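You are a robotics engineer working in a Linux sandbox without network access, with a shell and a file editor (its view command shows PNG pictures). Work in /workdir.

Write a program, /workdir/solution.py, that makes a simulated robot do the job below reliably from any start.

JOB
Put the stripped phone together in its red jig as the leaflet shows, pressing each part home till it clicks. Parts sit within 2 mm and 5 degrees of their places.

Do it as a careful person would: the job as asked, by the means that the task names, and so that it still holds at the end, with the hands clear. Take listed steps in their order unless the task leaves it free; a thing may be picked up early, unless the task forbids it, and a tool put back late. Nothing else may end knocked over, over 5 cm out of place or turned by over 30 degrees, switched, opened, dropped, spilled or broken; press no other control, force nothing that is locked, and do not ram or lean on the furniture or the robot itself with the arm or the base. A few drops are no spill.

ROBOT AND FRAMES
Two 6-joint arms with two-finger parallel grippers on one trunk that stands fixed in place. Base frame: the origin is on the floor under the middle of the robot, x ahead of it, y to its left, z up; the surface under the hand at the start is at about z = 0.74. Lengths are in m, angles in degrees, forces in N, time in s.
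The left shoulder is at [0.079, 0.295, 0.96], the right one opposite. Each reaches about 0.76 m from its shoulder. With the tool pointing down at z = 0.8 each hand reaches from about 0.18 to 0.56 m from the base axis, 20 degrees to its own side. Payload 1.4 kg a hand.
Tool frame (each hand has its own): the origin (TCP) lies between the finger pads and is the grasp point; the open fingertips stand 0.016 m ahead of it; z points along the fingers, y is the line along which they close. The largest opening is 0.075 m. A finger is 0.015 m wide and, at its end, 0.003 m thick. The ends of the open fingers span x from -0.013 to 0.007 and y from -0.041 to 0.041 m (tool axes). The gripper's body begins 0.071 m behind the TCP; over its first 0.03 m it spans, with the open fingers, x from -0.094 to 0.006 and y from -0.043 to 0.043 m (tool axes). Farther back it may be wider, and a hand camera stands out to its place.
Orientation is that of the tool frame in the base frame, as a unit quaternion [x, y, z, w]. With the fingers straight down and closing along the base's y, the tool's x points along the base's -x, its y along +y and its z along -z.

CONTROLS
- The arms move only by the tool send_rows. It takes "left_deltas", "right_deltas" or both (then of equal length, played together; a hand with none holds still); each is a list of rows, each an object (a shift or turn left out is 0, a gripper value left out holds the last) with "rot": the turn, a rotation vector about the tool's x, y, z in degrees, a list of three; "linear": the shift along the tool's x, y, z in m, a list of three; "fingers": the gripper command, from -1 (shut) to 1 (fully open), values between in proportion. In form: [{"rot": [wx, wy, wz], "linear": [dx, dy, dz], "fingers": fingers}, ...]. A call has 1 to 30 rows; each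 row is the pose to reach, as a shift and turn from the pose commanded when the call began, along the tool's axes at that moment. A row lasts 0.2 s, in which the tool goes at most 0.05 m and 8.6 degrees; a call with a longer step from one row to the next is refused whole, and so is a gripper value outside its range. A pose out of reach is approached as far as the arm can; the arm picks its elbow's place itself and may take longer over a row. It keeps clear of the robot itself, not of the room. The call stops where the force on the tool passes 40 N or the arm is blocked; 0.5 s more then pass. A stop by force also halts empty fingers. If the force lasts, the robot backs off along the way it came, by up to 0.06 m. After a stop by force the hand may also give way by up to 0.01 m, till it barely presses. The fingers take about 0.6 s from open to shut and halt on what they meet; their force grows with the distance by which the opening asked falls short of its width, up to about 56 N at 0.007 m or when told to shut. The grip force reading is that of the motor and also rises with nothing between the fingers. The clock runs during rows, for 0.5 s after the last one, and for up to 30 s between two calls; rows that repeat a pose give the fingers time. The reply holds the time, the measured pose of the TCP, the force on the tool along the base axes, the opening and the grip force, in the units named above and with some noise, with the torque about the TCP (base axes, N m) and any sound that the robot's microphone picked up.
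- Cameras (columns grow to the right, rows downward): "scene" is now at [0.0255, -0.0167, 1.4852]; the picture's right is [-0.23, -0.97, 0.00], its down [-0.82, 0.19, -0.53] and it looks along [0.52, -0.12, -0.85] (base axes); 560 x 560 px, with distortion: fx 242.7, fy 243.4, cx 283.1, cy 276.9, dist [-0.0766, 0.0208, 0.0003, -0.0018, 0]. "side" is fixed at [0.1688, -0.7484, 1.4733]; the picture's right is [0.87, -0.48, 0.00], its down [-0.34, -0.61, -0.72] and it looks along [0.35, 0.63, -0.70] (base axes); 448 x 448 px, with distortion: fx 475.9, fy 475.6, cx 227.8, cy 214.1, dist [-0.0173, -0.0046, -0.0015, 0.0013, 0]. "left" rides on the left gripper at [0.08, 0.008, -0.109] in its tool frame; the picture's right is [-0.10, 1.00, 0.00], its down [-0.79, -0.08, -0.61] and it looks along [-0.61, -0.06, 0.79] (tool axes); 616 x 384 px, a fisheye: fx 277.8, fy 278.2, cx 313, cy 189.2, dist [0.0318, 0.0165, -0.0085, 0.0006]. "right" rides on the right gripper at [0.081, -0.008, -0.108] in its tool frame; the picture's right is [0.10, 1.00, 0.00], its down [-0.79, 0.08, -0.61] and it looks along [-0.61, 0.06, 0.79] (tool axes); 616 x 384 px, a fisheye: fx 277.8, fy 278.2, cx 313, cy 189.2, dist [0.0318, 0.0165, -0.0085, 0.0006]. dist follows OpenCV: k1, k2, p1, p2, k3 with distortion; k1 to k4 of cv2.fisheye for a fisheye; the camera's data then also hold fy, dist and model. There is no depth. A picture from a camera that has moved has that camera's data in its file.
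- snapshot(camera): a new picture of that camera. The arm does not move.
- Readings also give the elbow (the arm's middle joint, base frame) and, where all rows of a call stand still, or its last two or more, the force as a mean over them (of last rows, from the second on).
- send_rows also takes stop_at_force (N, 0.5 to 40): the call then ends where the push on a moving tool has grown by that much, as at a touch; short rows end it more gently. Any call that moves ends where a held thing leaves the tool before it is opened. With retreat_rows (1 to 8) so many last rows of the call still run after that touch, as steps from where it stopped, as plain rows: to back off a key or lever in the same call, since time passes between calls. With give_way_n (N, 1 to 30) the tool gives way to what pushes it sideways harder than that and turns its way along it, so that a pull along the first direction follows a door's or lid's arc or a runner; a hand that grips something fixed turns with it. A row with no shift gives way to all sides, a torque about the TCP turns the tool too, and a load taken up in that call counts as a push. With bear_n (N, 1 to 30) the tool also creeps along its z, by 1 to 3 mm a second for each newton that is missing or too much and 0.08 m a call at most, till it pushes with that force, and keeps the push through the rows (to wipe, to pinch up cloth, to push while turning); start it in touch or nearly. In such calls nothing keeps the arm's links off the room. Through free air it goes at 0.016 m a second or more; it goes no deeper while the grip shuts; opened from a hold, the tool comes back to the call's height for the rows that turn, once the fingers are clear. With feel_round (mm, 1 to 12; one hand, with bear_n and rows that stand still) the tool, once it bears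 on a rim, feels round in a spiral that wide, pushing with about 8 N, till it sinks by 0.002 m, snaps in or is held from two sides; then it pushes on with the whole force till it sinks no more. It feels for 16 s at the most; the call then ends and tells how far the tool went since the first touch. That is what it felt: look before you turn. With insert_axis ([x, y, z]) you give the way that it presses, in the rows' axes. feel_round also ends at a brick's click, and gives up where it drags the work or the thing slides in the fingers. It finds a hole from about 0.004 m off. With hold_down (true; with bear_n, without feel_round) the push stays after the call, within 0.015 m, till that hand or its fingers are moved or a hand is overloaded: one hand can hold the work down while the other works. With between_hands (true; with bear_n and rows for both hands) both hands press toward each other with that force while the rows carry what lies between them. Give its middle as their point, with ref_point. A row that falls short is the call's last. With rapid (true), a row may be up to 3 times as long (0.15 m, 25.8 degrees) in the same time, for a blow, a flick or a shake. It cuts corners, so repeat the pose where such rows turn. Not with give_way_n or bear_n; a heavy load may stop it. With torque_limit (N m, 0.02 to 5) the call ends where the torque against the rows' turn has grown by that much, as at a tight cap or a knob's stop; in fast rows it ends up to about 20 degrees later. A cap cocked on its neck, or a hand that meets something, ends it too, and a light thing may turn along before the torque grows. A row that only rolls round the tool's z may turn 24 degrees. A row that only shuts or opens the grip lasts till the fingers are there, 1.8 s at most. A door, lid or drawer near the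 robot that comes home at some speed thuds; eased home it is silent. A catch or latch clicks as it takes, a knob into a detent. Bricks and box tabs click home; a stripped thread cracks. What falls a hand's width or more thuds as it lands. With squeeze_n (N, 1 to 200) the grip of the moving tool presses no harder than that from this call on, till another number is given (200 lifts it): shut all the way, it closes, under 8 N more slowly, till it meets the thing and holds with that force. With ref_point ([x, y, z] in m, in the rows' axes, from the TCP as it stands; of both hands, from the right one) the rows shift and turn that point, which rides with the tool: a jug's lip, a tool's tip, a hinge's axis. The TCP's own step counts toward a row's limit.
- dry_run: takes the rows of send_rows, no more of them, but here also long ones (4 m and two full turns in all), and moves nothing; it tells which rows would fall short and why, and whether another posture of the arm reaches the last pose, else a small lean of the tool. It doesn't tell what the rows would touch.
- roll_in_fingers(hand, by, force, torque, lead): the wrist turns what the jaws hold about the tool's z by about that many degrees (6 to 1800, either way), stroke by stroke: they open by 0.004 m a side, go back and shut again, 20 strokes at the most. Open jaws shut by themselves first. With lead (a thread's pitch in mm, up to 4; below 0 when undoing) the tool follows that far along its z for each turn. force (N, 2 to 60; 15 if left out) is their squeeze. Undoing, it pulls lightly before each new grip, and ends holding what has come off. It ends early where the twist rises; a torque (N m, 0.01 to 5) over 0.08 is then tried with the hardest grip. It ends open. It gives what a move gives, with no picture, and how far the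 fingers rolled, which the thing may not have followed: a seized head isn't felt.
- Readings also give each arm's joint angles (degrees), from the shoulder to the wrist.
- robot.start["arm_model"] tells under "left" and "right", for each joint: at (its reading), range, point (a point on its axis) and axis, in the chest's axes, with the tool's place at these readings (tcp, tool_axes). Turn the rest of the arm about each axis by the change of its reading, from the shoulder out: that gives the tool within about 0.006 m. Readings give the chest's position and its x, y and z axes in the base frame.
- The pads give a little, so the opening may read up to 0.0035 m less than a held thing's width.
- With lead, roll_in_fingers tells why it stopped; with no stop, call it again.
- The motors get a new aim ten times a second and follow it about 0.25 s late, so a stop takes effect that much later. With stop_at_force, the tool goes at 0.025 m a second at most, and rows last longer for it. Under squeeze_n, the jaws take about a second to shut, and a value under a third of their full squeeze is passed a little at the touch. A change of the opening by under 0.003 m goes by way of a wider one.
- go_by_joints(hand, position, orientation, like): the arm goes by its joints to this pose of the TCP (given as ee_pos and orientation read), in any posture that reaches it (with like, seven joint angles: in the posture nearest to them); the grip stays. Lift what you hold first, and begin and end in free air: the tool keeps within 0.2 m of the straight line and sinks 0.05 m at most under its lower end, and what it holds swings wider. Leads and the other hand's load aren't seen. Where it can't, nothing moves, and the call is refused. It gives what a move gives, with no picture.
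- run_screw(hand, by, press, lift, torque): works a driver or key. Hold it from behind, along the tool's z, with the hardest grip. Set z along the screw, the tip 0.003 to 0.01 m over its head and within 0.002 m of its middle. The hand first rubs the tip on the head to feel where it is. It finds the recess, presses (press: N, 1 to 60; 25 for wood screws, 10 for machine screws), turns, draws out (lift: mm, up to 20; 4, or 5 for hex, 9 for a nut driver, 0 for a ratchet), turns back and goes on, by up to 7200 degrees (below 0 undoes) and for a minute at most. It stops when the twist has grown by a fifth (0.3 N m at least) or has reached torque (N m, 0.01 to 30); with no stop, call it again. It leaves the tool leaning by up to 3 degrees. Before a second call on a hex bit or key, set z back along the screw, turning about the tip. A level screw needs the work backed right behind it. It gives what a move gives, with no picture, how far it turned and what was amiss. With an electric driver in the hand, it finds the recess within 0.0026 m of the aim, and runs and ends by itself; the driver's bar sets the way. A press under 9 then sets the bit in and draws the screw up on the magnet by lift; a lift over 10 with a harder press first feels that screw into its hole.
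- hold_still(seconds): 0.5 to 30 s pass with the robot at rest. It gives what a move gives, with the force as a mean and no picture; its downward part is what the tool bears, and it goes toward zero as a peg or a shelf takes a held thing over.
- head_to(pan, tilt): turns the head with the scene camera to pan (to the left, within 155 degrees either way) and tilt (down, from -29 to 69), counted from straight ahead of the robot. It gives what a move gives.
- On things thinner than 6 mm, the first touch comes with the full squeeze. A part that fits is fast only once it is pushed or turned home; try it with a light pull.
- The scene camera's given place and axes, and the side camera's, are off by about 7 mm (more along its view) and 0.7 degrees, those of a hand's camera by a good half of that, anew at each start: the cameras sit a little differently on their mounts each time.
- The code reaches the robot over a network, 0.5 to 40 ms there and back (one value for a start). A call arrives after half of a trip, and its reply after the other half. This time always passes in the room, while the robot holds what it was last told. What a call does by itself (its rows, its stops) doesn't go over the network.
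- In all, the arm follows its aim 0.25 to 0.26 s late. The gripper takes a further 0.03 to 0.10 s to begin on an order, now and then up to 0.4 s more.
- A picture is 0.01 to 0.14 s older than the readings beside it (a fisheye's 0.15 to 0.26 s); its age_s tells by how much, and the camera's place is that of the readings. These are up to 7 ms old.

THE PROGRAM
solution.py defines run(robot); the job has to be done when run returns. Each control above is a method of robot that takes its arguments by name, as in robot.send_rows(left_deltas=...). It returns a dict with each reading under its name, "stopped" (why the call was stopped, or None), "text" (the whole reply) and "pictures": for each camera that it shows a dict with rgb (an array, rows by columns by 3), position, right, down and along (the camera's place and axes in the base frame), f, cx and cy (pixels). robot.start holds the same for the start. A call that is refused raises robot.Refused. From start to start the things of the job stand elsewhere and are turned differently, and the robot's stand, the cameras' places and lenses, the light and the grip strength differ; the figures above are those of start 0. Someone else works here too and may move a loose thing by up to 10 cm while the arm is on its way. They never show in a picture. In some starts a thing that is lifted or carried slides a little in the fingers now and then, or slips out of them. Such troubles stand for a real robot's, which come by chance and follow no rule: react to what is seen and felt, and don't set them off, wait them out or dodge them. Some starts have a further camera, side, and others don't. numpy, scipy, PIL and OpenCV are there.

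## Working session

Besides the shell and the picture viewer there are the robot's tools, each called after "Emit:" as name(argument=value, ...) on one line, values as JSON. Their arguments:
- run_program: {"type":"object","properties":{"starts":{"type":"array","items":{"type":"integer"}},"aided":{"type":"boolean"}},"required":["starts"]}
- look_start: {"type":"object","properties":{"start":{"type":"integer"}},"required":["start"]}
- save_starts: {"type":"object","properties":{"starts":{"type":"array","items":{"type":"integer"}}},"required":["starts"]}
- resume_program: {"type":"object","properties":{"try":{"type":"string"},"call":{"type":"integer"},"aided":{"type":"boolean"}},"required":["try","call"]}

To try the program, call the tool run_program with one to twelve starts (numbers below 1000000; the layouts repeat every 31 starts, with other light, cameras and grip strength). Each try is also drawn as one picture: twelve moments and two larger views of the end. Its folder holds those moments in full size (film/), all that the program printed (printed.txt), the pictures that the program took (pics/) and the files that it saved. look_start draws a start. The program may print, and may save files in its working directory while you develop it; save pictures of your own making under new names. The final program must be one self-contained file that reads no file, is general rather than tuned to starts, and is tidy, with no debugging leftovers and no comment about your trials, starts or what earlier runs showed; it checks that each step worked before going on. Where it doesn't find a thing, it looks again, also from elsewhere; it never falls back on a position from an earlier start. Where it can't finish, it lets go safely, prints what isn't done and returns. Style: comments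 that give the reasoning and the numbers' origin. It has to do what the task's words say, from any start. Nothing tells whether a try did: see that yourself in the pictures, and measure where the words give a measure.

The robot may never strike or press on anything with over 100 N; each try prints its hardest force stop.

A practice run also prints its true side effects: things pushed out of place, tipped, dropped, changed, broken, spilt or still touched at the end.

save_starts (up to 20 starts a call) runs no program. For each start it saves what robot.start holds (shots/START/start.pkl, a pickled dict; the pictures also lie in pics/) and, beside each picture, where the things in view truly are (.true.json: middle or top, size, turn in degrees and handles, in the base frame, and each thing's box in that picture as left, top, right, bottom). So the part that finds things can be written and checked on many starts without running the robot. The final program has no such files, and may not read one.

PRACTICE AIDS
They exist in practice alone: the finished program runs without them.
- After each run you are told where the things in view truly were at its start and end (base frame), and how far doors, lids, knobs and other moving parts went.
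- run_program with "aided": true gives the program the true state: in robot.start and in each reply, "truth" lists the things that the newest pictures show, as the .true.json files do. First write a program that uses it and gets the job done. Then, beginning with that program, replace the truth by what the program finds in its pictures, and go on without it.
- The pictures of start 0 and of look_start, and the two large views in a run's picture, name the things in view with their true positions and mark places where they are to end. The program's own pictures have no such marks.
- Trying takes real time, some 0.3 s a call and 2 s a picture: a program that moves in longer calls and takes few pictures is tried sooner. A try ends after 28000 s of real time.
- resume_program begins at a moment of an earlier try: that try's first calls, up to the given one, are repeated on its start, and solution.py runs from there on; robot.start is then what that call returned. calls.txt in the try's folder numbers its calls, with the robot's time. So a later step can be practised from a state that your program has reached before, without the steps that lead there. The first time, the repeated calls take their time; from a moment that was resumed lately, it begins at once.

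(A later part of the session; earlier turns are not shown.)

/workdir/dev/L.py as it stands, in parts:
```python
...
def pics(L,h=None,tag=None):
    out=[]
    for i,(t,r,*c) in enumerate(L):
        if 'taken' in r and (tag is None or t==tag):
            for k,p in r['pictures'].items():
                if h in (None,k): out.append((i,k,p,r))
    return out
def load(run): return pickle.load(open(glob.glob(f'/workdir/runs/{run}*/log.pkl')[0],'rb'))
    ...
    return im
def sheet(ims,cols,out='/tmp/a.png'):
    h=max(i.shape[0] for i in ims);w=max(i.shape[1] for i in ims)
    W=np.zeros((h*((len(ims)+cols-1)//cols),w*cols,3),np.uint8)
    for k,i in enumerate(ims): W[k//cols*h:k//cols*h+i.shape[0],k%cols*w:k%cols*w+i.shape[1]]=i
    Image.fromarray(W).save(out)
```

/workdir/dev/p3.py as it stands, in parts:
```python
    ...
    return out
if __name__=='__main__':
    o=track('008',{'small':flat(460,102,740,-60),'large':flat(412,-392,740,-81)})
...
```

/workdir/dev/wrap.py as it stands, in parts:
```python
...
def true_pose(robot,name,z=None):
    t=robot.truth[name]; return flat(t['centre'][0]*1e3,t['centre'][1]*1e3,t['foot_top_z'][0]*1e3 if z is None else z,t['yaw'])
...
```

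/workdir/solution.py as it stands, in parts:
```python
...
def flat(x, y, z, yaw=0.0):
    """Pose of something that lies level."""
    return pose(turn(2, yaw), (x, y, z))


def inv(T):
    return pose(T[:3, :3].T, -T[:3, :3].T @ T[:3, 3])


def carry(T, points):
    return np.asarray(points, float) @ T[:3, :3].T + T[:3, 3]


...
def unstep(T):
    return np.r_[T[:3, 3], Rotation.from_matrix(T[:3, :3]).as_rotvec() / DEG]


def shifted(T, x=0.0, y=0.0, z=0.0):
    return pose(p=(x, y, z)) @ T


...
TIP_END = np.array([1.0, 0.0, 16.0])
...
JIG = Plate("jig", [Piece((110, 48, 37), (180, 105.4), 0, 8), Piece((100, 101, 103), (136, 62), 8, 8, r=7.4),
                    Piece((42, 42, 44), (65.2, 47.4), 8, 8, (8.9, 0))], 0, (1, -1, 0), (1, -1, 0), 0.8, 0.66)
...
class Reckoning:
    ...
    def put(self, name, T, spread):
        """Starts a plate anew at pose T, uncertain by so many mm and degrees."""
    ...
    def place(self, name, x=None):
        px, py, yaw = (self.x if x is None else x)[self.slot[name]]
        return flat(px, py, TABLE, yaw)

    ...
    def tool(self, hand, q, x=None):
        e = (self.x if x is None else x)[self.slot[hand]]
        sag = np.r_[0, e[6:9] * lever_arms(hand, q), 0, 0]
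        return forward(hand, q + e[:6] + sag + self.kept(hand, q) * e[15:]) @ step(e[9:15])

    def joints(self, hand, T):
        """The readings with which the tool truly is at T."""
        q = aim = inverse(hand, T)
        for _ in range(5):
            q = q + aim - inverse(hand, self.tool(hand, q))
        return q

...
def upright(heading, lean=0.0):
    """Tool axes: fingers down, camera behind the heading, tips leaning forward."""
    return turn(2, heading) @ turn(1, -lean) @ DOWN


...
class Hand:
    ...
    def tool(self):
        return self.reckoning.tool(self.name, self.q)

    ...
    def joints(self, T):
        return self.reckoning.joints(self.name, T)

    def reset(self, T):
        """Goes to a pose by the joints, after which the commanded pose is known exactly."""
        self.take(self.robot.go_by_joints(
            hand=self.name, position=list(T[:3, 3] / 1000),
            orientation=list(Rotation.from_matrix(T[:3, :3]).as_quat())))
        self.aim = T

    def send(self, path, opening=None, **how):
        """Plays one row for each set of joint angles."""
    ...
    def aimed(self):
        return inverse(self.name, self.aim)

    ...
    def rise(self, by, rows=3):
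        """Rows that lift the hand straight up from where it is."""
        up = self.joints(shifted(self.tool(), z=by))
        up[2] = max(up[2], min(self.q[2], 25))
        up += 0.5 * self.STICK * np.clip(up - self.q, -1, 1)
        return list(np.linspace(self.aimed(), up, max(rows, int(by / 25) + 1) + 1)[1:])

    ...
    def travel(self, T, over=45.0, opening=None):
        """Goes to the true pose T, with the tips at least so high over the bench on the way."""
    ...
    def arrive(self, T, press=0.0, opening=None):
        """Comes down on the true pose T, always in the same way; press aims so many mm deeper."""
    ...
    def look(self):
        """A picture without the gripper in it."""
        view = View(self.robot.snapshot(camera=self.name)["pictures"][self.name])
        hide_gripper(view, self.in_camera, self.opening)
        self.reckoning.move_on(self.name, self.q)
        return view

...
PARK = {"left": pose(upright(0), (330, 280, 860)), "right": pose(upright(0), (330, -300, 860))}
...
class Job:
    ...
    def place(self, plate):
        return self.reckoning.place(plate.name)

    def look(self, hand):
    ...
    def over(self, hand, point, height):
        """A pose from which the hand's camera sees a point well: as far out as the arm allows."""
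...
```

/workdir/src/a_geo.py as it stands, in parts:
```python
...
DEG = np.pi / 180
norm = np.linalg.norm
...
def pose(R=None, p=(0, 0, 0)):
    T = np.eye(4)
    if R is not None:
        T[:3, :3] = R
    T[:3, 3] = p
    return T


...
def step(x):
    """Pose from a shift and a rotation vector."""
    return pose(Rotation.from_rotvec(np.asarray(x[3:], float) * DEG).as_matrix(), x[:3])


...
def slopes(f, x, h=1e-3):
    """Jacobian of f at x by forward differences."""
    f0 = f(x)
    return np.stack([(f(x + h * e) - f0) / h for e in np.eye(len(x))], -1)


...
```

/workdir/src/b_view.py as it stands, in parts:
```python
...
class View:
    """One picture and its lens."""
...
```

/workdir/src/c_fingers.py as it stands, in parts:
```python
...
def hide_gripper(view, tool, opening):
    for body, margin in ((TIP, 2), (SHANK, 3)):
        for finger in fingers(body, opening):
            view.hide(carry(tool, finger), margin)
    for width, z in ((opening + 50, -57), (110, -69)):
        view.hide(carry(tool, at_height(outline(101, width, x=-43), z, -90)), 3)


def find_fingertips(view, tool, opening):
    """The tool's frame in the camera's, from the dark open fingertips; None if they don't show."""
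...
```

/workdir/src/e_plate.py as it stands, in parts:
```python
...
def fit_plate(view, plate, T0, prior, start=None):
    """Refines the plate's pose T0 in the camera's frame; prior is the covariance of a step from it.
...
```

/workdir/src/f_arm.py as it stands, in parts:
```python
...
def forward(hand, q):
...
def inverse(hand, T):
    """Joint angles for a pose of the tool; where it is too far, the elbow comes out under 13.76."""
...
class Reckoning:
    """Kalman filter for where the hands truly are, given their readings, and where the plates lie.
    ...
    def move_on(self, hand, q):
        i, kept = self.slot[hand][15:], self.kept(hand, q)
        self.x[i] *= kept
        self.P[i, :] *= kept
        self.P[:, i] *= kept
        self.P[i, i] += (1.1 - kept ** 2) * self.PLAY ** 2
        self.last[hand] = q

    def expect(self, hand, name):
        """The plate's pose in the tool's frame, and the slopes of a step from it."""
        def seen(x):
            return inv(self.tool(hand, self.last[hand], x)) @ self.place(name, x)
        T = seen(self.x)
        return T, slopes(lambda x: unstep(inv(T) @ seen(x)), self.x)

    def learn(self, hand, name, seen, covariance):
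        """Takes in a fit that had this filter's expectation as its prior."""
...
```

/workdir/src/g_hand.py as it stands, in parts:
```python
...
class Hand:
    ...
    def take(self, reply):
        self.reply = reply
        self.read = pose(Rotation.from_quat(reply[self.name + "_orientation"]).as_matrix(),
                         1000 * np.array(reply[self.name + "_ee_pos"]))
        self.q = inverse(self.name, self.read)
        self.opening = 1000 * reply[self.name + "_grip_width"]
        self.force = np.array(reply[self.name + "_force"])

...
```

```bash
cd /workdir; cat runs/014*/printed.txt | cut -c1-220
```

```text
   look right ['large rest'] innov [-9.35  5.57 -0.22]
   look right ['large rest'] innov [-1.48  1.19  0.84]
   look right ['jig'] innov [ 4.13 -3.97 -2.92]
   look right ['jig'] innov [-1.   -0.67  1.11]
   look left ['small rest'] innov [-0.4  -0.34  0.16]
   look left ['small rest'] innov [-0.4   0.27  0.86]
===== macro camera
Grip(90, 0, 0) Grip(180, 0, 0)
   look left ['small rest', 'jig'] innov [-2.3   2.49 -1.11]
   locate macro camera 0.48 [-2.14 -4.03 -2.68] [0.06 0.09 0.84]
   pick miss [1.3  0.98 0.38 0.08 0.21 0.11] [-1.8  0.8  0.9]
   look left ['small rest', 'jig'] innov [-0.48 -2.44 -0.17]
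   locate macro camera 0.36 [0.58 0.71 0.63] [0.07 0.1  0.91]
   before closing [ 2.39 -0.93  0.54 -0.01  0.07  1.09]
   closed 7.9 36.4 [ 2.92 -0.25  1.14 -0.12  0.19  1.2 ]
   look left ['jig', 'small rest'] innov [-1.14 -2.19 -0.37]
   in hand 0 [-0.29  0.47  0.09  0.25  1.19  0.8 ] [0.16 0.28 0.39 1.6  1.77 2.03] 7.9
   down [340.89 -21.44 741.47] [-0.2 -1.5  4.1]
   look left ['jig', 'small rest'] innov [-0.49 -0.56  0.32]
      TRUTH ([0.345, -0.023, 0.746], -180.0, 0, [0.744, 0.748])
   look left ['jig', 'small rest'] innov [-0.96  1.74 -1.6 ]
   locate macro camera 0.44 [4.38 0.71 1.67] [0.08 0.1  1.14]
      TRUTH ([0.345, -0.024, 0.742], 180.0, 0, [0.74, 0.745])
[339.02 -26.89 740.  ] -177.03838564703221
   look right ['jig', 'small rest'] innov [-1.05 -5.76 -0.02]
   locate macro camera 0.44 [ 0.39  0.14 -3.58] [0.09 0.07 1.17]
   pick miss [0.63 0.25 0.23 0.23 0.26 0.1 ] [ 1.1 -1.   5. ]
   look right ['jig', 'small rest'] innov [ 0.11 -0.89  0.53]
   locate macro camera 0.32 [0.25 0.44 1.74] [0.1  0.05 1.01]
   before closing [ 0.26 -0.19 -0.29  0.35  0.31  1.85]
   closed 7.7 23.4 [-0.46  0.71 -1.13 -0.    0.31  1.86]
   look right ['jig', 'small rest'] innov [-0.67  0.4  -0.78]
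   in hand 0 [-0.99 -0.15  0.05 -0.04  1.5  -1.36] [0.26 0.15 0.39 1.88 1.84 2.33] 7.7
      TRUTH ([0.456, -0.089, 0.775], -88.0, 1, [0.773, 0.777])
   seat miss [-0.48 -0.49  0.82 -0.14  0.04  0.11] [ 0.7 -0.2  1.5]
   look right ['jig'] innov [ 1.1  -2.16  0.11]
   in hand 0 [ 0.08 -0.17  0.09 -0.    0.72 -0.98] [0.26 0.16 0.39 1.91 1.85 2.26] 7.7
   seen miss [ 1.65  0.84  1.03 -0.22  0.79 -1.22]
      TRUTH ([0.462, -0.103, 0.755], -91.0, 2, [0.753, 0.758])
   look right ['jig'] innov [-0.09  0.3   0.06]
   locate macro camera 0.26 [ 2.33  1.15 -0.81] [0.09 0.06 1.09]
      TRUTH ([0.462, -0.103, 0.754], -91.0, 0, [0.752, 0.756])
   look right ['jig'] innov [-0.54 -0.41 -2.34]
   locate macro camera 0.34 [ 3.07  1.01 -0.27] [0.11 0.09 1.77]
      TRUTH ([0.462, -0.103, 0.754], -91.0, 0, [0.752, 0.756])
   touch [-0.81  0.04  1.19  0.22  0.07  0.02] [0.4 0.5 1.4]
   bear 4 [-0.6  -0.45  2.19  0.38  0.24  0.01] [-1.5 -0.4  4.2]
   bear 8 [-0.39 -1.43  3.2   0.79  0.49  0.08] [-2.  -0.4  7.1]
   bear 14 [ 0.04 -2.36  4.58  1.2   1.23  0.14] [-1.6  0.8 11.7]
   bear 20 [ 0.56 -3.02  6.42  1.54  2.21  0.19] [-5.  -2.1 18.1]
   look right ['jig'] innov [0.14 1.52 1.91]
   locate macro camera 0.36 [ 1.91 -0.5   9.88] [0.14 0.14 1.46]
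      TRUTH ([0.461, -0.11, 0.753], -93.0, 10, [0.75, 0.756])
===== main camera
Grip(90, 0, 0) Grip(180, 0, 0)
   look left ['small rest'] innov [1.63 0.51 0.81]
   locate main camera 0.63 [ 0.77  0.76 -3.69] [0.05 0.08 1.03]
   pick miss [-1.36 -0.14 -1.34 -0.21  0.12 -0.17] [ 0.4 -0.1  1.5]
   look left ['small rest'] innov [-0.37 -2.25 -0.42]
   locate main camera 0.49 [0.19 0.77 2.36] [0.05 0.09 1.02]
   before closing [-0.39 -2.25 -0.92 -0.05  0.12  2.39]
   closed 11.0 17.3 [ 0.5  -2.29 -0.72 -0.16  0.24  2.38]
   look left ['jig', 'small rest'] innov [-0.28  1.98  1.31]
   in hand 0 [-0.24 -2.15  0.39  4.07  0.61 -1.19] [0.13 0.24 0.38 1.13 1.25 1.37] 11.0
   down [340.24 -21.29 743.03] [-0.2 -1.2  5. ]
   look left ['jig', 'small rest'] innov [-2.04 -1.22  0.25]
      TRUTH ([0.347, -0.017, 0.744], -179.0, 1, [0.741, 0.747])
   look left ['jig', 'small rest'] innov [ 0.75  1.34 -0.53]
   locate main camera 0.65 [ 4.26  1.11 -1.93] [0.04 0.07 0.69]
      TRUTH ([0.347, -0.017, 0.742], -179.0, 0, [0.74, 0.745])
[337.01 -22.53 740.  ] 179.0256952808933
   look right ['jig', 'small rest'] innov [-0.46 -1.75  0.1 ]
   locate main camera 0.54 [-1.94 -0.15  1.69] [0.07 0.04 0.69]
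   pick miss [-0.01  0.38 -0.67 -0.17 -0.09  0.12] [ 0.9 -0.2  5.5]
   look right ['jig', 'small rest'] innov [ 0.69 -0.43 -0.18]
   locate main camera 0.41 [-0.29 -0.09  1.26] [0.08 0.04 0.97]
   before closing [-0.39 -0.14 -0.48 -0.03 -0.12  1.44]
   closed 10.7 23.1 [-0.79 -0.06 -1.18 -0.03 -0.11  1.44]
   look right ['jig'] innov [-0.96  0.34 -0.17]
   in hand 0 [-0.86 -0.38  0.15 -1.78  1.72 -0.39] [0.25 0.12 0.39 1.55 1.53 1.71] 10.7
      TRUTH ([0.461, -0.082, 0.774], -90.0, 1, [0.772, 0.777])
   seat miss [-0.27  0.59  2.42  0.14  0.1  -0.19] [-0.2 -0.1 -0.7]
   look right ['jig'] innov [ 1.33 -2.28 -0.04]
   in hand 0 [ 0.15  0.1   0.29  0.69  1.89 -1.07] [0.23 0.14 0.38 1.52 1.23 1.26] 10.7
   seen miss [ 1.99  2.26  2.66  0.89  1.9  -1.42]
      TRUTH ([0.462, -0.088, 0.757], -92.0, 2, [0.754, 0.759])
   look right ['jig'] innov [ 0.01  0.22 -0.5 ]
   locate main camera 0.53 [ 2.6   2.07 -1.1 ] [0.07 0.03 0.49]
      TRUTH ([0.462, -0.088, 0.754], -91.0, 0, [0.752, 0.757])
   look right ['jig'] innov [-1.16 -0.86 -2.47]
   locate main camera 0.6 [ 3.09  1.91 -1.8 ] [0.07 0.04 0.63]
      TRUTH ([0.462, -0.088, 0.754], -91.0, 0, [0.752, 0.757])
   touch [-0.51 -0.47  1.44  0.1  -0.02 -0.02] [ 0.6 -0.2  1.3]
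   bear 4 [-0.41 -0.76  2.14  0.19  0.07 -0.03] [-0.6 -0.6  4.2]
   bear 8 [-0.18 -0.97  3.15  0.43  0.31 -0.04] [-1.  -0.3  7.4]
   bear 14 [ 0.84 -1.51  4.99  0.77  1.14  0.25] [-3.7 -1.2 12. ]
   bear 20 [ 0.68 -1.49  6.22  1.11  1.97  0.3 ] [-5.  -0.2 17.5]
   look right ['jig'] innov [0.71 0.2  1.84]
   locate main camera 0.34 [ 0.54 -1.76 -7.47] [0.17 0.14 1.87]
      TRUTH ([0.46, -0.094, 0.754], -89.0, 0, [0.752, 0.757])
===== main board
Grip(90, 0, 0) Grip(90, 0, 0)
   look left ['small rest'] innov [-0.58 -0.64  0.06]
   locate main board 0.63 [-0.29  0.15 -0.43] [0.04 0.08 0.18]
   pick miss [-0.3  -0.46 -0.04 -0.29 -0.21 -0.14] [0.1 0.2 1.7]
   look left ['small rest'] innov [0.52 0.38 0.19]
   locate main board 0.55 [-0.12  0.01 -0.55] [0.05 0.09 0.2 ]
   before closing [-0.76 -0.16 -0.24 -0.31 -0.3  -0.67]
   closed 35.3 16.5 [-0.1  -0.79 -0.54 -0.31 -0.19 -0.56]
   look left ['jig', 'small rest'] innov [ 1.82  1.64 -1.25]
   in hand 0 [-0.02  0.08  0.79  2.35 -0.43  0.44] [0.05 0.16 0.25 0.32 0.63 0.29] 35.3
   down [340.03 -19.72 740.31] [0.5 0.  4.3]
   look left ['jig', 'small rest'] innov [-1.62 -0.77 -0.11]
      TRUTH ([0.347, -0.016, 0.744], -89.0, 0, [0.742, 0.746])
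   look left ['jig', 'small rest'] innov [ 0.41  0.78 -1.63]
   locate main board 0.54 [-4.57 -0.84 -0.  ] [0.04 0.07 0.16]
      TRUTH ([0.347, -0.017, 0.742], -89.0, 0, [0.74, 0.743])
[338.12 -20.73 740.  ] -90.52595414351065
   look right ['jig', 'small rest'] innov [-0.07  0.48  0.25]
   locate main board 0.64 [0.11 0.16 0.03] [0.03 0.07 0.15]
   pick miss [ 0.54 -0.32 -0.38  0.07  0.09 -0.05] [-1.1 -0.6  4.9]
   look right ['jig', 'small rest'] innov [0.17 0.13 0.02]
   locate main board 0.49 [-0.46  0.14 -0.09] [0.04 0.07 0.18]
   before closing [ 0.47 -0.67 -0.4  -0.    0.19 -0.04]
   closed 35.0 15.7 [ 0.1  -1.25 -1.42 -0.01  0.31 -0.04]
   look right ['jig'] innov [0.45 1.91 0.46]
   in hand 0 [-0.17  0.7   0.48  1.09  0.92  0.69] [0.06 0.18 0.31 0.41 0.73 0.33] 35.0
      TRUTH ([0.489, -0.09, 0.777], -89.0, 2, [0.775, 0.779])
   seat miss [ 0.95  0.42  1.76 -0.19 -0.03 -0.17] [-0.2 -0.4  0.6]
   seat miss [ 1.6  -0.45  1.52 -0.19 -0.25 -0.04] [ 0.2 -1.   0.9]
   seat miss [ 0.71 -2.04 -0.43 -0.29 -0.25 -0.03] [-1.2 -0.6  2. ]
   seat miss [-0.09  1.46  1.18  0.03 -0.03 -0.05] [ 0.6 -0.8  1. ]
   seat miss [ 1.1  -1.18  0.28  0.05 -0.02 -0.03] [4.  1.1 0.3]
   seat miss [-0.09 -0.91  1.66 -0.07  0.09  0.07] [0.4 0.3 0.6]
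   look right ['jig'] innov [ 1.32 -2.2   0.17]
   in hand 0 [ 0.06 -0.63  0.52  2.06 -0.54  0.43] [0.06 0.18 0.35 0.47 0.81 0.37] 35.0
   seen miss [ 2.49 -0.54  2.35  2.04 -0.54  0.15]
      TRUTH ([0.485, -0.098, 0.755], -91.0, 1, [0.753, 0.758])
   look right ['jig'] innov [-0.01  0.93 -0.27]
   locate main board 0.5 [2.46 0.42 0.9 ] [0.06 0.07 0.24]
      TRUTH ([0.485, -0.098, 0.753], -91.0, 3, [0.75, 0.756])
   look right ['jig', 'small rest'] innov [-4.39 -0.09 -4.51]
   locate main board 0.49 [ 1.39 -0.5   0.73] [0.07 0.07 0.25]
      TRUTH ([0.485, -0.098, 0.753], -91.0, 3, [0.75, 0.756])
   touch [ 0.19 -0.24  3.12 -0.05  0.08 -0.36] [-0.3 -0.1  0.6]
   bear 4 [-0.28 -0.05  4.45 -0.05  0.09 -0.37] [-0.8 -0.9  3. ]
   bear 8 [-0.28  0.22  5.54 -0.05 -0.04 -0.36] [-1.3 -1.5  7. ]
   [129 send_rows] ['heard: snap']
   bear 14 [-1.62  2.09  7.6  -0.5  -0.02 -0.35] [-3.8 -2.1 11.9]
   bear 20 [-1.78  2.77  9.23 -0.38  0.21 -0.35] [-3.6 -2.7 16.3]
   look right ['jig'] innov [4.85 1.91 2.28]
   locate main board 0.45 [-0.02 -0.74 -0.56] [0.05 0.09 0.23]
      TRUTH ([0.486, -0.095, 0.752], -91.0, 0, [0.75, 0.754])
real time 314 {'go_by_joints': (5, 6), 'send_rows': (87, 211), 'snapshot': (42, 78)} clock 226.7
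```

```bash
cd /workdir; cat >> dev/L.py <<'E'

def reading(r,h): return pose(Rotation.from_quat(r[h+'_orientation']).as_matrix(),1e3*np.array(r[h+'_ee_pos']))
def aims(L,h):
    """per log entry: list of commanded joint rows of that call (or None if unknown)"""
    A=None; out=[]
    for t,r,c in L:
        rows=[]
        if c and c[0]=='go_by_joints' and c[1]['hand']==h: A=pose(Rotation.from_quat(c[1]['orientation']).as_matrix(),1e3*np.array(c[1]['position'])); rows=[A]
        elif c and c[0]=='send_rows' and h+'_deltas' in c[1] and A is not None:
            rows=[A@step(np.r_[1e3*np.array(x['linear']),x['rot']]) for x in c[1][h+'_deltas']]; A=rows[-1]
            if 'bear_n' in c[1] or r['stopped']: A=None
        out.append((None if A is None else inverse(h,A),[inverse(h,a) for a in rows]))
    return out
def jac(h,q):
    T=forward(h,q)
    def f(x):
        U=forward(h,x); return np.r_[(U[:3,3]-T[:3,3])/1e3,Rotation.from_matrix(U[:3,:3]@T[:3,:3].T).as_rotvec()]
    return slopes(f,q)/DEG
E
cat > /tmp/t.py <<'E'
exec(open('/workdir/dev/L.py').read())
for run in ('014','009','010_start7','011'):
  L=load(run)
  for h in ('left','right'):
    X=[];Y=[]
    for (t,r,c),(a,rows) in zip(L,aims(L,h)):
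        if a is None or not rows: continue
        q=inverse(h,reading(r,h)); X.append(a-q); Y.append(jac(h,q).T@np.r_[r[h+'_force'],r[h+'_moment']])
    if len(X)<5: continue
    X=np.array(X);Y=np.array(Y)
    print(run,h,len(X)); print(np.array([[*np.polyfit(X[:,k],Y[:,k],1),np.corrcoef(X[:,k],Y[:,k])[0,1],X[:,k].std(),X[:,k].mean()] for k in range(6)]).T.round(3).tolist())
E
python3 /tmp/t.py
```

```text
014 left 30
[[-0.214, -0.497, -0.551, -0.08, -0.066, -0.031], [-0.044, -0.14, -0.094, 0.005, 0.03, -0.013], [-0.202, -0.624, -0.412, -0.109, -0.256, -0.234], [0.208, 0.877, 0.437, 0.473, 0.344, 0.315], [0.057, 0.211, 0.082, -0.156, 0.152, 0.076]]
014 right 50
[[-0.365, -0.369, -0.062, -0.338, 0.029, -0.026], [-0.062, -0.214, -0.202, -0.113, 0.017, -0.009], [-0.344, -0.507, -0.047, -0.289, 0.111, -0.135], [0.223, 0.828, 0.471, 0.413, 0.327, 0.277], [0.04, 0.148, 0.087, -0.174, 0.092, 0.114]]
009 right 51
[[0.016, -0.853, -0.362, -0.036, -0.017, -0.005], [-0.113, 0.382, -0.09, 0.052, 0.025, -0.024], [0.008, -0.542, -0.35, -0.055, -0.029, -0.04], [0.118, 0.292, 0.377, 0.415, 0.163, 0.212], [0.218, 0.91, 0.172, -0.4, 0.386, 0.287]]
010_start7 right 57
[[-0.279, -0.318, -0.367, 0.272, 0.027, -0.025], [-0.055, 0.212, 0.217, 0.214, 0.038, -0.031], [-0.211, -0.508, -0.362, 0.207, 0.098, -0.172], [0.169, 0.809, 0.672, 0.387, 0.272, 0.318], [0.296, 0.457, 0.016, -0.048, 0.177, 0.186]]
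011 right 97
[[0.353, 0.022, -0.483, -0.153, 0.019, -0.001], [-0.22, 0.022, 0.183, 0.263, 0.022, -0.043], [0.136, 0.012, -0.327, -0.079, 0.031, -0.006], [0.085, 0.237, 0.415, 0.234, 0.141, 0.198], [0.291, 0.64, -0.158, -0.096, 0.396, 0.296]]
```

```bash
cd /workdir; cat > dev/e5.py <<'E'
def at_tip(p,R): return pose(R,np.array(p)-R@TIP_END)
def main(robot):
    job=Job(robot); K=job.reckoning; L,R=job.left,job.right
    K.put('jig',true_pose(robot,'bare chassis',740),(6,1.5)); K.put('small rest',flat(0,900,740,-92),(6,1.5)); K.put('large rest',flat(0,-900,740,-83),(6,1.5))
    R.reset(PARK['right']); rng=np.random.default_rng(0)
    for h in (110,60):
        R.travel(job.over(R,job.place(JIG)[:3,3],h),opening=20); job.look(R)
    for head,lean in ((0,8),(90,16)):
        J=job.place(JIG); T=at_tip(carry(J,[9,0,40]),upright(head,lean)); R.travel(T); robot.tag='free%d'%head
        q=R.joints(T)
        for k in range(12):
            R.send(list(np.linspace(R.aimed(),q+rng.normal(size=6)*[1,1.5,2,2,2,2],4)[1:])); job.look(R)
        T=at_tip(carry(J,[9,0,11]),upright(head,lean)); R.arrive(shifted(T,z=4)); job.look(R); R.arrive(T,press=3); robot.tag='press%d'%head; job.look(R)
        for d,x,y in ((8,0,0),(14,0,0),(22,0,0),(32,0,0),(32,10,0),(32,0,10),(32,-10,0),(32,0,-10),(20,0,0),(10,0,0),(10,8,0),(10,0,8),(10,-8,0),(10,0,-8),(2,0,0)):
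            R.send(list(np.linspace(R.aimed(),R.joints(shifted(T,x,y,-d)),4)[1:])); R.send([R.aimed()]*3); print(d,x,y,R.force,unstep(inv(T)@R.tool())); R.look()
        robot.tag='x'; R.send(R.rise(30))
E
cat src/*.py dev/wrap.py dev/e5.py > solution.py
```

```text
(no output)
```

Emit:
run_program(starts=[0,7], aided=true)

```text
start 0: the program ran to its end; ended at 129 s after 155 calls; force stops 0; side effects: none; picture: runs/015_start0/film.png
truly, at the start (base frame, m): main camera middle [0.437, 0.115, 0.755], turned -92.0 degrees; macro camera middle [0.435, 0.053, 0.755], turned -92.0 degrees; green main board middle [0.493, 0.175, 0.755], turned -92.0 degrees; copper shield middle [0.553, 0.049, 0.754], turned -92.0 degrees; blue charging board middle [0.489, 0.051, 0.754], turned -92.0 degrees; black loudspeaker middle [0.557, 0.173, 0.755], turned -92.0 degrees; white phone battery middle [0.424, -0.37, 0.755], turned -83.0 degrees; orange flex strip middle [0.436, -0.475, 0.754], turned -83.0 degrees; black board cover middle [0.553, 0.111, 0.756], turned -92.0 degrees; silver inner frame middle [0.517, -0.411, 0.756], turned -83.0 degrees; grey back panel middle [0.612, -0.4, 0.754], turned -83.0 degrees; twin lens bezel middle [0.491, 0.113, 0.754], turned -92.0 degrees; small parts rest middle [0.499, 0.113, 0.746], turned -92.0 degrees; bare chassis middle [0.478, -0.14, 0.75], turned -90.0 degrees; orange plug middle [0.379, 0.523, 0.745], turned -90.0 degrees
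truly, at the end (base frame, m): main camera middle [0.437, 0.115, 0.755], turned -92.0 degrees; macro camera middle [0.435, 0.053, 0.755], turned -92.0 degrees; green main board middle [0.493, 0.175, 0.755], turned -92.0 degrees; copper shield middle [0.553, 0.049, 0.754], turned -92.0 degrees; blue charging board middle [0.489, 0.051, 0.754], turned -92.0 degrees; black loudspeaker middle [0.557, 0.173, 0.755], turned -92.0 degrees; white phone battery middle [0.424, -0.37, 0.755], turned -83.0 degrees; orange flex strip middle [0.436, -0.475, 0.754], turned -83.0 degrees; black board cover middle [0.553, 0.111, 0.756], turned -92.0 degrees; silver inner frame middle [0.517, -0.411, 0.756], turned -83.0 degrees; grey back panel middle [0.612, -0.4, 0.754], turned -83.0 degrees; twin lens bezel middle [0.491, 0.113, 0.754], turned -92.0 degrees; bare chassis middle [0.478, -0.14, 0.75], turned -90.0 degrees; large parts rest middle [0.521, -0.411, 0.746], turned -83.0 degrees; small parts rest middle [0.499, 0.113, 0.746], turned -92.0 degrees; phone leaflet middle [0.804, -0.171, 0.873], turned -87.0 degrees
]
22 0 0 [-2.  -0.1  8.4] [-0.37 -0.38  1.23 -0.2  -0.15  0.04]
32 0 0 [-2.6 -0.7 12. ] [-0.54 -0.27  2.24 -0.2  -0.15  0.04]
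32 10 0 [-5.1 -1.  12.5] [-2.4  -1.52  2.69  0.27  1.4   0.1 ]
32 0 10 [ 0.1 -0.7 13.3] [-1.34  1.51  2.31  0.39  0.84 -0.15]
32 -10 0 [ 0.8 -0.6 12.2] [ 1.61  0.13  2.25 -0.39 -1.59  0.03]
32 0 -10 [-4.6 -0.6 11.8] [-0.23 -3.28  2.6  -0.99 -0.54  0.09]
20 0 0 [-4.8 -2.8  6.2] [ 0.7  -0.42  1.37 -0.86 -0.45 -0.04]
10 0 0 [-3.3 -0.8  3.6] [ 0.37 -0.51  0.44 -0.86 -0.44 -0.04]
10 8 0 [-4.4 -1.7  4.3] [-1.18 -0.65  0.9  -0.39  1.08  0.02]
10 0 8 [ 2.  -0.7  5.3] [-0.76  1.77  0.49  0.55  0.59 -0.08]
10 -8 0 [2.3 1.  4.1] [ 0.89  0.01  0.09  0.09 -1.11 -0.05]
10 0 -8 [-3.3 -0.1  3.1] [ 0.01 -2.97  0.4  -0.61 -0.72  0.15]
2 0 0 [-2.9 -0.8  0.7] [-0.67  0.13 -3.04 -0.72 -0.6  -0.07]
   look right ['jig'] innov [3.61 1.03 0.22]
   look right ['jig'] innov [-2.79 -0.24  2.92]
   look right ['jig'] innov [-1.19  0.52 -2.48]
   look right ['jig'] innov [-0.84  0.01  0.38]
   look right ['jig'] innov [-1.63 -3.01 -2.37]
   look right ['jig'] innov [5.35 2.14 2.77]
   look right ['jig'] innov [-2.93  2.12  0.01]
   look right ['jig'] innov [ 3.87 -0.73  1.27]
   look right ['jig'] innov [-3.27 -1.63 -0.37]
   look right ['jig'] innov [-0.    1.62 -1.51]
   look right ['jig'] innov [3.4  0.89 2.92]
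   look right ['jig'] innov [-6.76 -1.2  -2.08]
   look right ['jig'] innov [ 3.47 -0.98 -0.51]
   look right ['jig'] innov [-0.35 -0.09  0.19]
8 0 0 [ 0.2 -0.5  4.9] [ 0.21 -0.11 -0.76  0.07  0.    0.23]
14 0 0 [-1.8 -1.3  6.5] [ 0.33 -0.03 -0.01  0.08  0.02  0.31]
22 0 0 [-1.1 -1.  10.3] [ 0.55 -0.36  0.67  0.26  0.02  0.45]
32 0 0 [-2.6 -2.1 14.4] [ 0.96 -0.17  1.43  0.29  0.02  0.61]
32 10 0 [-6.8 -1.5 13.3] [ 2.56 -2.16  1.15 -0.87  0.5   1.16]
32 0 10 [-1.3 -2.4 15.2] [-0.7  -1.1   2.05 -0.25  1.46  1.3 ]
32 -10 0 [-0.6 -0.5 15.1] [0.83 0.99 1.3  1.92 0.67 0.69]
32 0 -10 [-5.1  0.  14.7] [ 3.85 -0.76  0.75  0.66 -0.79  0.58]
20 0 0 [-4.2 -2.1  6.7] [ 0.89  0.33  0.46  0.49 -0.61  0.44]
10 0 0 [-3.5 -1.4  2.6] [ 0.1  -0.88 -0.52  0.54 -0.68  0.44]
10 8 0 [-2.9 -1.3  3.9] [ 0.13 -2.99 -0.41 -0.72 -0.1   0.76]
10 0 8 [ 1.3 -0.6  6.3] [-1.67 -2.27 -0.09 -0.04  1.25  0.7 ]
10 -8 0 [1.1 0.3 3.7] [-0.12 -0.52 -0.47  1.82  0.6  -0.03]
10 0 -8 [-3.2  0.2  2.8] [ 2.43 -1.43 -1.16  1.01 -0.68 -0.29]
2 0 0 [-3.3 -1.8  0.5] [-1.38 -1.9  -3.15  0.76 -0.57 -0.25]
real time 249 {'go_by_joints': (1, 2), 'send_rows': (94, 128), 'snapshot': (60, 115)} clock 129.4

start 7: the program ran to its end; ended at 127 s after 155 calls; force stops 0; side effects: none; picture: runs/015_start7/film.png
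truly, at the start (base frame, m): main camera middle [0.464, 0.139, 0.755], turned -94.0 degrees; green main board middle [0.522, 0.197, 0.755], turned -94.0 degrees; copper shield middle [0.578, 0.069, 0.754], turned -94.0 degrees; blue charging board middle [0.514, 0.074, 0.754], turned -94.0 degrees; black loudspeaker middle [0.586, 0.193, 0.755], turned -94.0 degrees; white phone battery middle [0.37, -0.358, 0.755], turned -85.0 degrees; orange flex strip middle [0.379, -0.464, 0.754], turned -85.0 degrees; black board cover middle [0.58, 0.131, 0.756], turned -94.0 degrees; silver inner frame middle [0.462, -0.403, 0.756], turned -85.0 degrees; grey back panel middle [0.558, -0.395, 0.754], turned -85.0 degrees; twin lens bezel middle [0.518, 0.135, 0.754], turned -94.0 degrees; bare chassis middle [0.528, -0.14, 0.75], turned -90.0 degrees; small parts rest middle [0.526, 0.135, 0.746], turned -94.0 degrees
truly, at the end (base frame, m): main camera middle [0.464, 0.139, 0.755], turned -94.0 degrees; green main board middle [0.522, 0.197, 0.755], turned -94.0 degrees; copper shield middle [0.578, 0.069, 0.754], turned -94.0 degrees; blue charging board middle [0.514, 0.074, 0.754], turned -94.0 degrees; black loudspeaker middle [0.586, 0.193, 0.755], turned -94.0 degrees; white phone battery middle [0.37, -0.358, 0.755], turned -85.0 degrees; orange flex strip middle [0.379, -0.464, 0.754], turned -85.0 degrees; black board cover middle [0.58, 0.131, 0.756], turned -94.0 degrees; silver inner frame middle [0.462, -0.403, 0.756], turned -85.0 degrees; grey back panel middle [0.558, -0.395, 0.754], turned -85.0 degrees; twin lens bezel middle [0.518, 0.135, 0.754], turned -94.0 degrees; bare chassis middle [0.528, -0.14, 0.75], turned -90.0 degrees; phone leaflet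 middle [0.796, -0.13, 0.873], turned -93.0 degrees; large parts rest middle [0.466, -0.402, 0.746], turned -85.0 degrees; small parts rest middle [0.526, 0.135, 0.746], turned -94.0 degrees
[-0.1 -0.6  7.2] [-0.3   0.03  1.03 -0.1  -0.04 -0.05]
32 0 0 [-1.1 -0.4  9.7] [-0.53 -0.52  2.07 -0.22 -0.05 -0.03]
32 10 0 [-6.8 -1.4  8.4] [-2.64 -0.88  2.46  0.2   1.34 -0.11]
32 0 10 [ 1.9 -1.5 10.9] [-1.13  2.37  1.86  0.23  0.33 -0.33]
32 -10 0 [ 0.9 -0.3  9.9] [ 1.66  0.81  1.48 -0.27 -1.66 -0.15]
32 0 -10 [-3.5  0.9  9.7] [-0.18 -2.72  1.91 -0.77 -0.76 -0.12]
20 0 0 [-4.9 -1.2  4.6] [ 0.09  0.26  1.02 -0.56 -0.24 -0.38]
10 0 0 [-3.  -0.3  3.9] [-0.37  0.09  0.09 -0.56 -0.24 -0.38]
10 8 0 [-4.7 -2.3  1.7] [-2.85  0.    0.4  -0.34  0.62 -0.3 ]
10 0 8 [ 3.8 -0.4  4.5] [-2.15  2.91 -0.03  0.15 -0.06 -0.34]
10 -8 0 [3.4 2.4 4.6] [-0.02  1.13 -0.17 -0.25 -1.81 -0.17]
10 0 -8 [-3.9  0.6  0.8] [-1.17 -1.64 -0.05 -0.51 -1.03 -0.15]
2 0 0 [-3.4 -1.3  1. ] [-0.27  0.43 -1.72 -0.42 -0.39 -0.29]
   look right ['jig'] innov [ 0.76 -0.98 -1.63]
   look right ['jig'] innov [-1.92  1.66  2.4 ]
   look right ['jig'] innov [-1.72 -0.49 -2.09]
   look right ['jig'] innov [-1.13 -2.28  0.6 ]
   look right ['jig'] innov [-0.05 -1.12 -1.86]
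   look right ['jig'] innov [5.32 1.16 3.78]
   look right ['jig'] innov [-3.33  1.96 -0.97]
   look right ['jig'] innov [-0.09 -2.13 -0.86]
   look right ['jig'] innov [-2.97 -0.79  0.15]
   look right ['jig'] innov [ 2.02  0.96 -0.43]
   look right ['jig'] innov [-0.02 -0.28  1.09]
   look right ['jig'] innov [-2.19  1.18 -0.18]
   look right ['jig'] innov [ 2.53 -2.02 -0.15]
   look right ['jig'] innov [ 0.07 -0.04  0.34]
8 0 0 [0.  0.  3.1] [-0.81 -0.95 -1.37  0.07 -0.15 -0.1 ]
14 0 0 [-0.6 -1.3  4.9] [-0.65 -0.95 -0.8   0.07 -0.15 -0.1 ]
22 0 0 [-1.6 -0.5  8.1] [-0.33 -1.15  0.02  0.08 -0.16 -0.01]
32 0 0 [-2.3 -1.1 11.2] [-0.24 -1.14  1.01  0.11 -0.15  0.15]
32 10 0 [-6.5 -1.3 11.4] [ 0.61 -3.37  0.65 -0.99  0.22  0.67]
32 0 10 [-1.5 -2.  12.9] [-2.2  -1.44  1.33  0.1   0.87  1.09]
32 -10 0 [ 0.6  0.1 12.5] [-0.47  0.48  1.02  1.96  0.26  0.39]
32 0 -10 [-5.8 -0.4 10. ] [ 2.35 -0.98  0.42  0.67 -0.79  0.34]
20 0 0 [-6.5 -1.3  6.4] [-0.64 -0.15  0.15  0.5  -0.79  0.2 ]
10 0 0 [-3.3 -1.2  1.8] [-1.04 -0.77 -0.74  0.49 -0.79  0.2 ]
10 8 0 [-3.9 -0.3  2.4] [-1.01 -3.17 -0.99 -0.6  -0.41  0.72]
10 0 8 [ 1.9 -1.   5.8] [-3.06 -2.88 -0.4  -0.    0.46  0.46]
10 -8 0 [3.  0.3 3.7] [-1.22 -0.75 -0.73  1.61 -0.18  0.04]
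10 0 -8 [-4.   0.4  2.2] [ 1.47 -1.72 -1.48  0.87 -0.72 -0.52]
2 0 0 [-3.2 -1.3 -0.7] [-2.73 -2.09 -4.9   0.47 -0.62 -0.55]
real time 242 {'go_by_joints': (1, 1), 'send_rows': (94, 128), 'snapshot': (60, 108)} clock 127.0
```

```bash
cd /workdir; cat > dev/b1.py <<'E'
exec(open('/workdir/dev/L.py').read())
import matplotlib; matplotlib.use('Agg')
E
python3 -c "import matplotlib" ; cat > dev/b1.py <<'E'
exec(open('/workdir/dev/L.py').read())
def collect(run,J,h='right'):
    L=load(run); A=aims(L,h); st=L[0][1]; v=View(st['pictures'][h]); TC=find_fingertips(v,inv(v.told)@reading(st,h),75)
    K=Reckoning(); K.put('jig',J,(.1,.1)); out=[]; qs=[inverse(h,reading(r,h)) for t,r,c in L]
    for i,hh,p,r in pics(L,h):
        v=View(p); hide_gripper(v,TC,1e3*r[h+'_grip_width']); q=qs[i]; K.move_on(h,q)
        T,H=K.expect(h,'jig'); S=H@K.P@H.T+np.diag([3,3,3,1,1,1])**2
        f=fit_plate(v,JIG,TC@T,S)
        if f is None: continue
        if len(out)<3: K.learn(h,'jig',inv(TC)@f[0],f[1])
        qt=inverse(h,J@inv(f[0])@TC); prev=[x for x in qs[:i] if norm(x-q)>1e-3]
        tau=jac(h,q).T@np.r_[r[h+'_force'],r[h+'_moment']]
        out.append(dict(i=i,tag=L[i][0],q=q,qt=qt,cmd=A[i][0],prev=prev[-1],tau=tau,F=r[h+'_force'],tip=carry(inv(f[0])@TC,TIP_END),hist=np.array(qs[:i+1])))
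    return out
def plot(series,out='/tmp/a.png',w=280,h=230):
    rows=[]
    for row in series:
        ims=[]
        for x,y,c,name in row:
            im=np.full((h,w,3),255,np.uint8); a,b,lo,hi=x.min(),x.max(),y.min(),y.max()
            for xx,yy,cc in zip(x,y,c): cv2.circle(im,(int(10+(w-20)*(xx-a)/(b-a)),int(h-10-(h-40)*(yy-lo)/(hi-lo))),3,[(255,0,0),(0,0,255),(0,160,0),(200,120,0)][cc],-1)
            u=int(10+(w-20)*(0-a)/(b-a)); cv2.line(im,(u,30),(u,h),(180,180,180))
            cv2.putText(im,'%s x%.1f..%.1f y%.1f..%.1f'%(name,a,b,lo,hi),(2,14),0,.42,(0,0,0)); im[:,-1]=0; im[-1]=0; ims.append(im)
        rows+=ims
    sheet(rows,len(series[0]),out)
if __name__=='__main__':
    D={'0':collect('015_start0',flat(478,-140,740,-90)),'7':collect('015_start7',flat(528,-140,740,-90))}
    pickle.dump(D,open('/tmp/b1.pkl','wb'))
    S=[]
    for k,d in D.items():
        d=[x for x in d if x['tag'][:4] in('free','pres')]
        g=lambda n:np.array([x[n] for x in d]); c=[['free0','press0','free90','press90'].index(x['tag']) for x in d]
        S.append([((g('cmd')-g('q'))[:,j],(g('qt')-g('q'))[:,j],c,'lag%d'%j) for j in range(6)])
        S.append([(np.clip((g('q')-g('prev'))[:,j],-3,3),(g('qt')-g('q'))[:,j],c,'mov%d'%j) for j in range(6)])
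        S.append([((g('cmd')-g('q'))[:,j],g('tau')[:,j],c,'tau%d'%j) for j in range(6)])
    plot(S)
E
rm -f /tmp/a.png; python3 dev/b1.py
```

```text
Traceback (most recent call last):
  File "<string>", line 1, in <module>
    import matplotlib
ModuleNotFoundError: No module named 'matplotlib'
```

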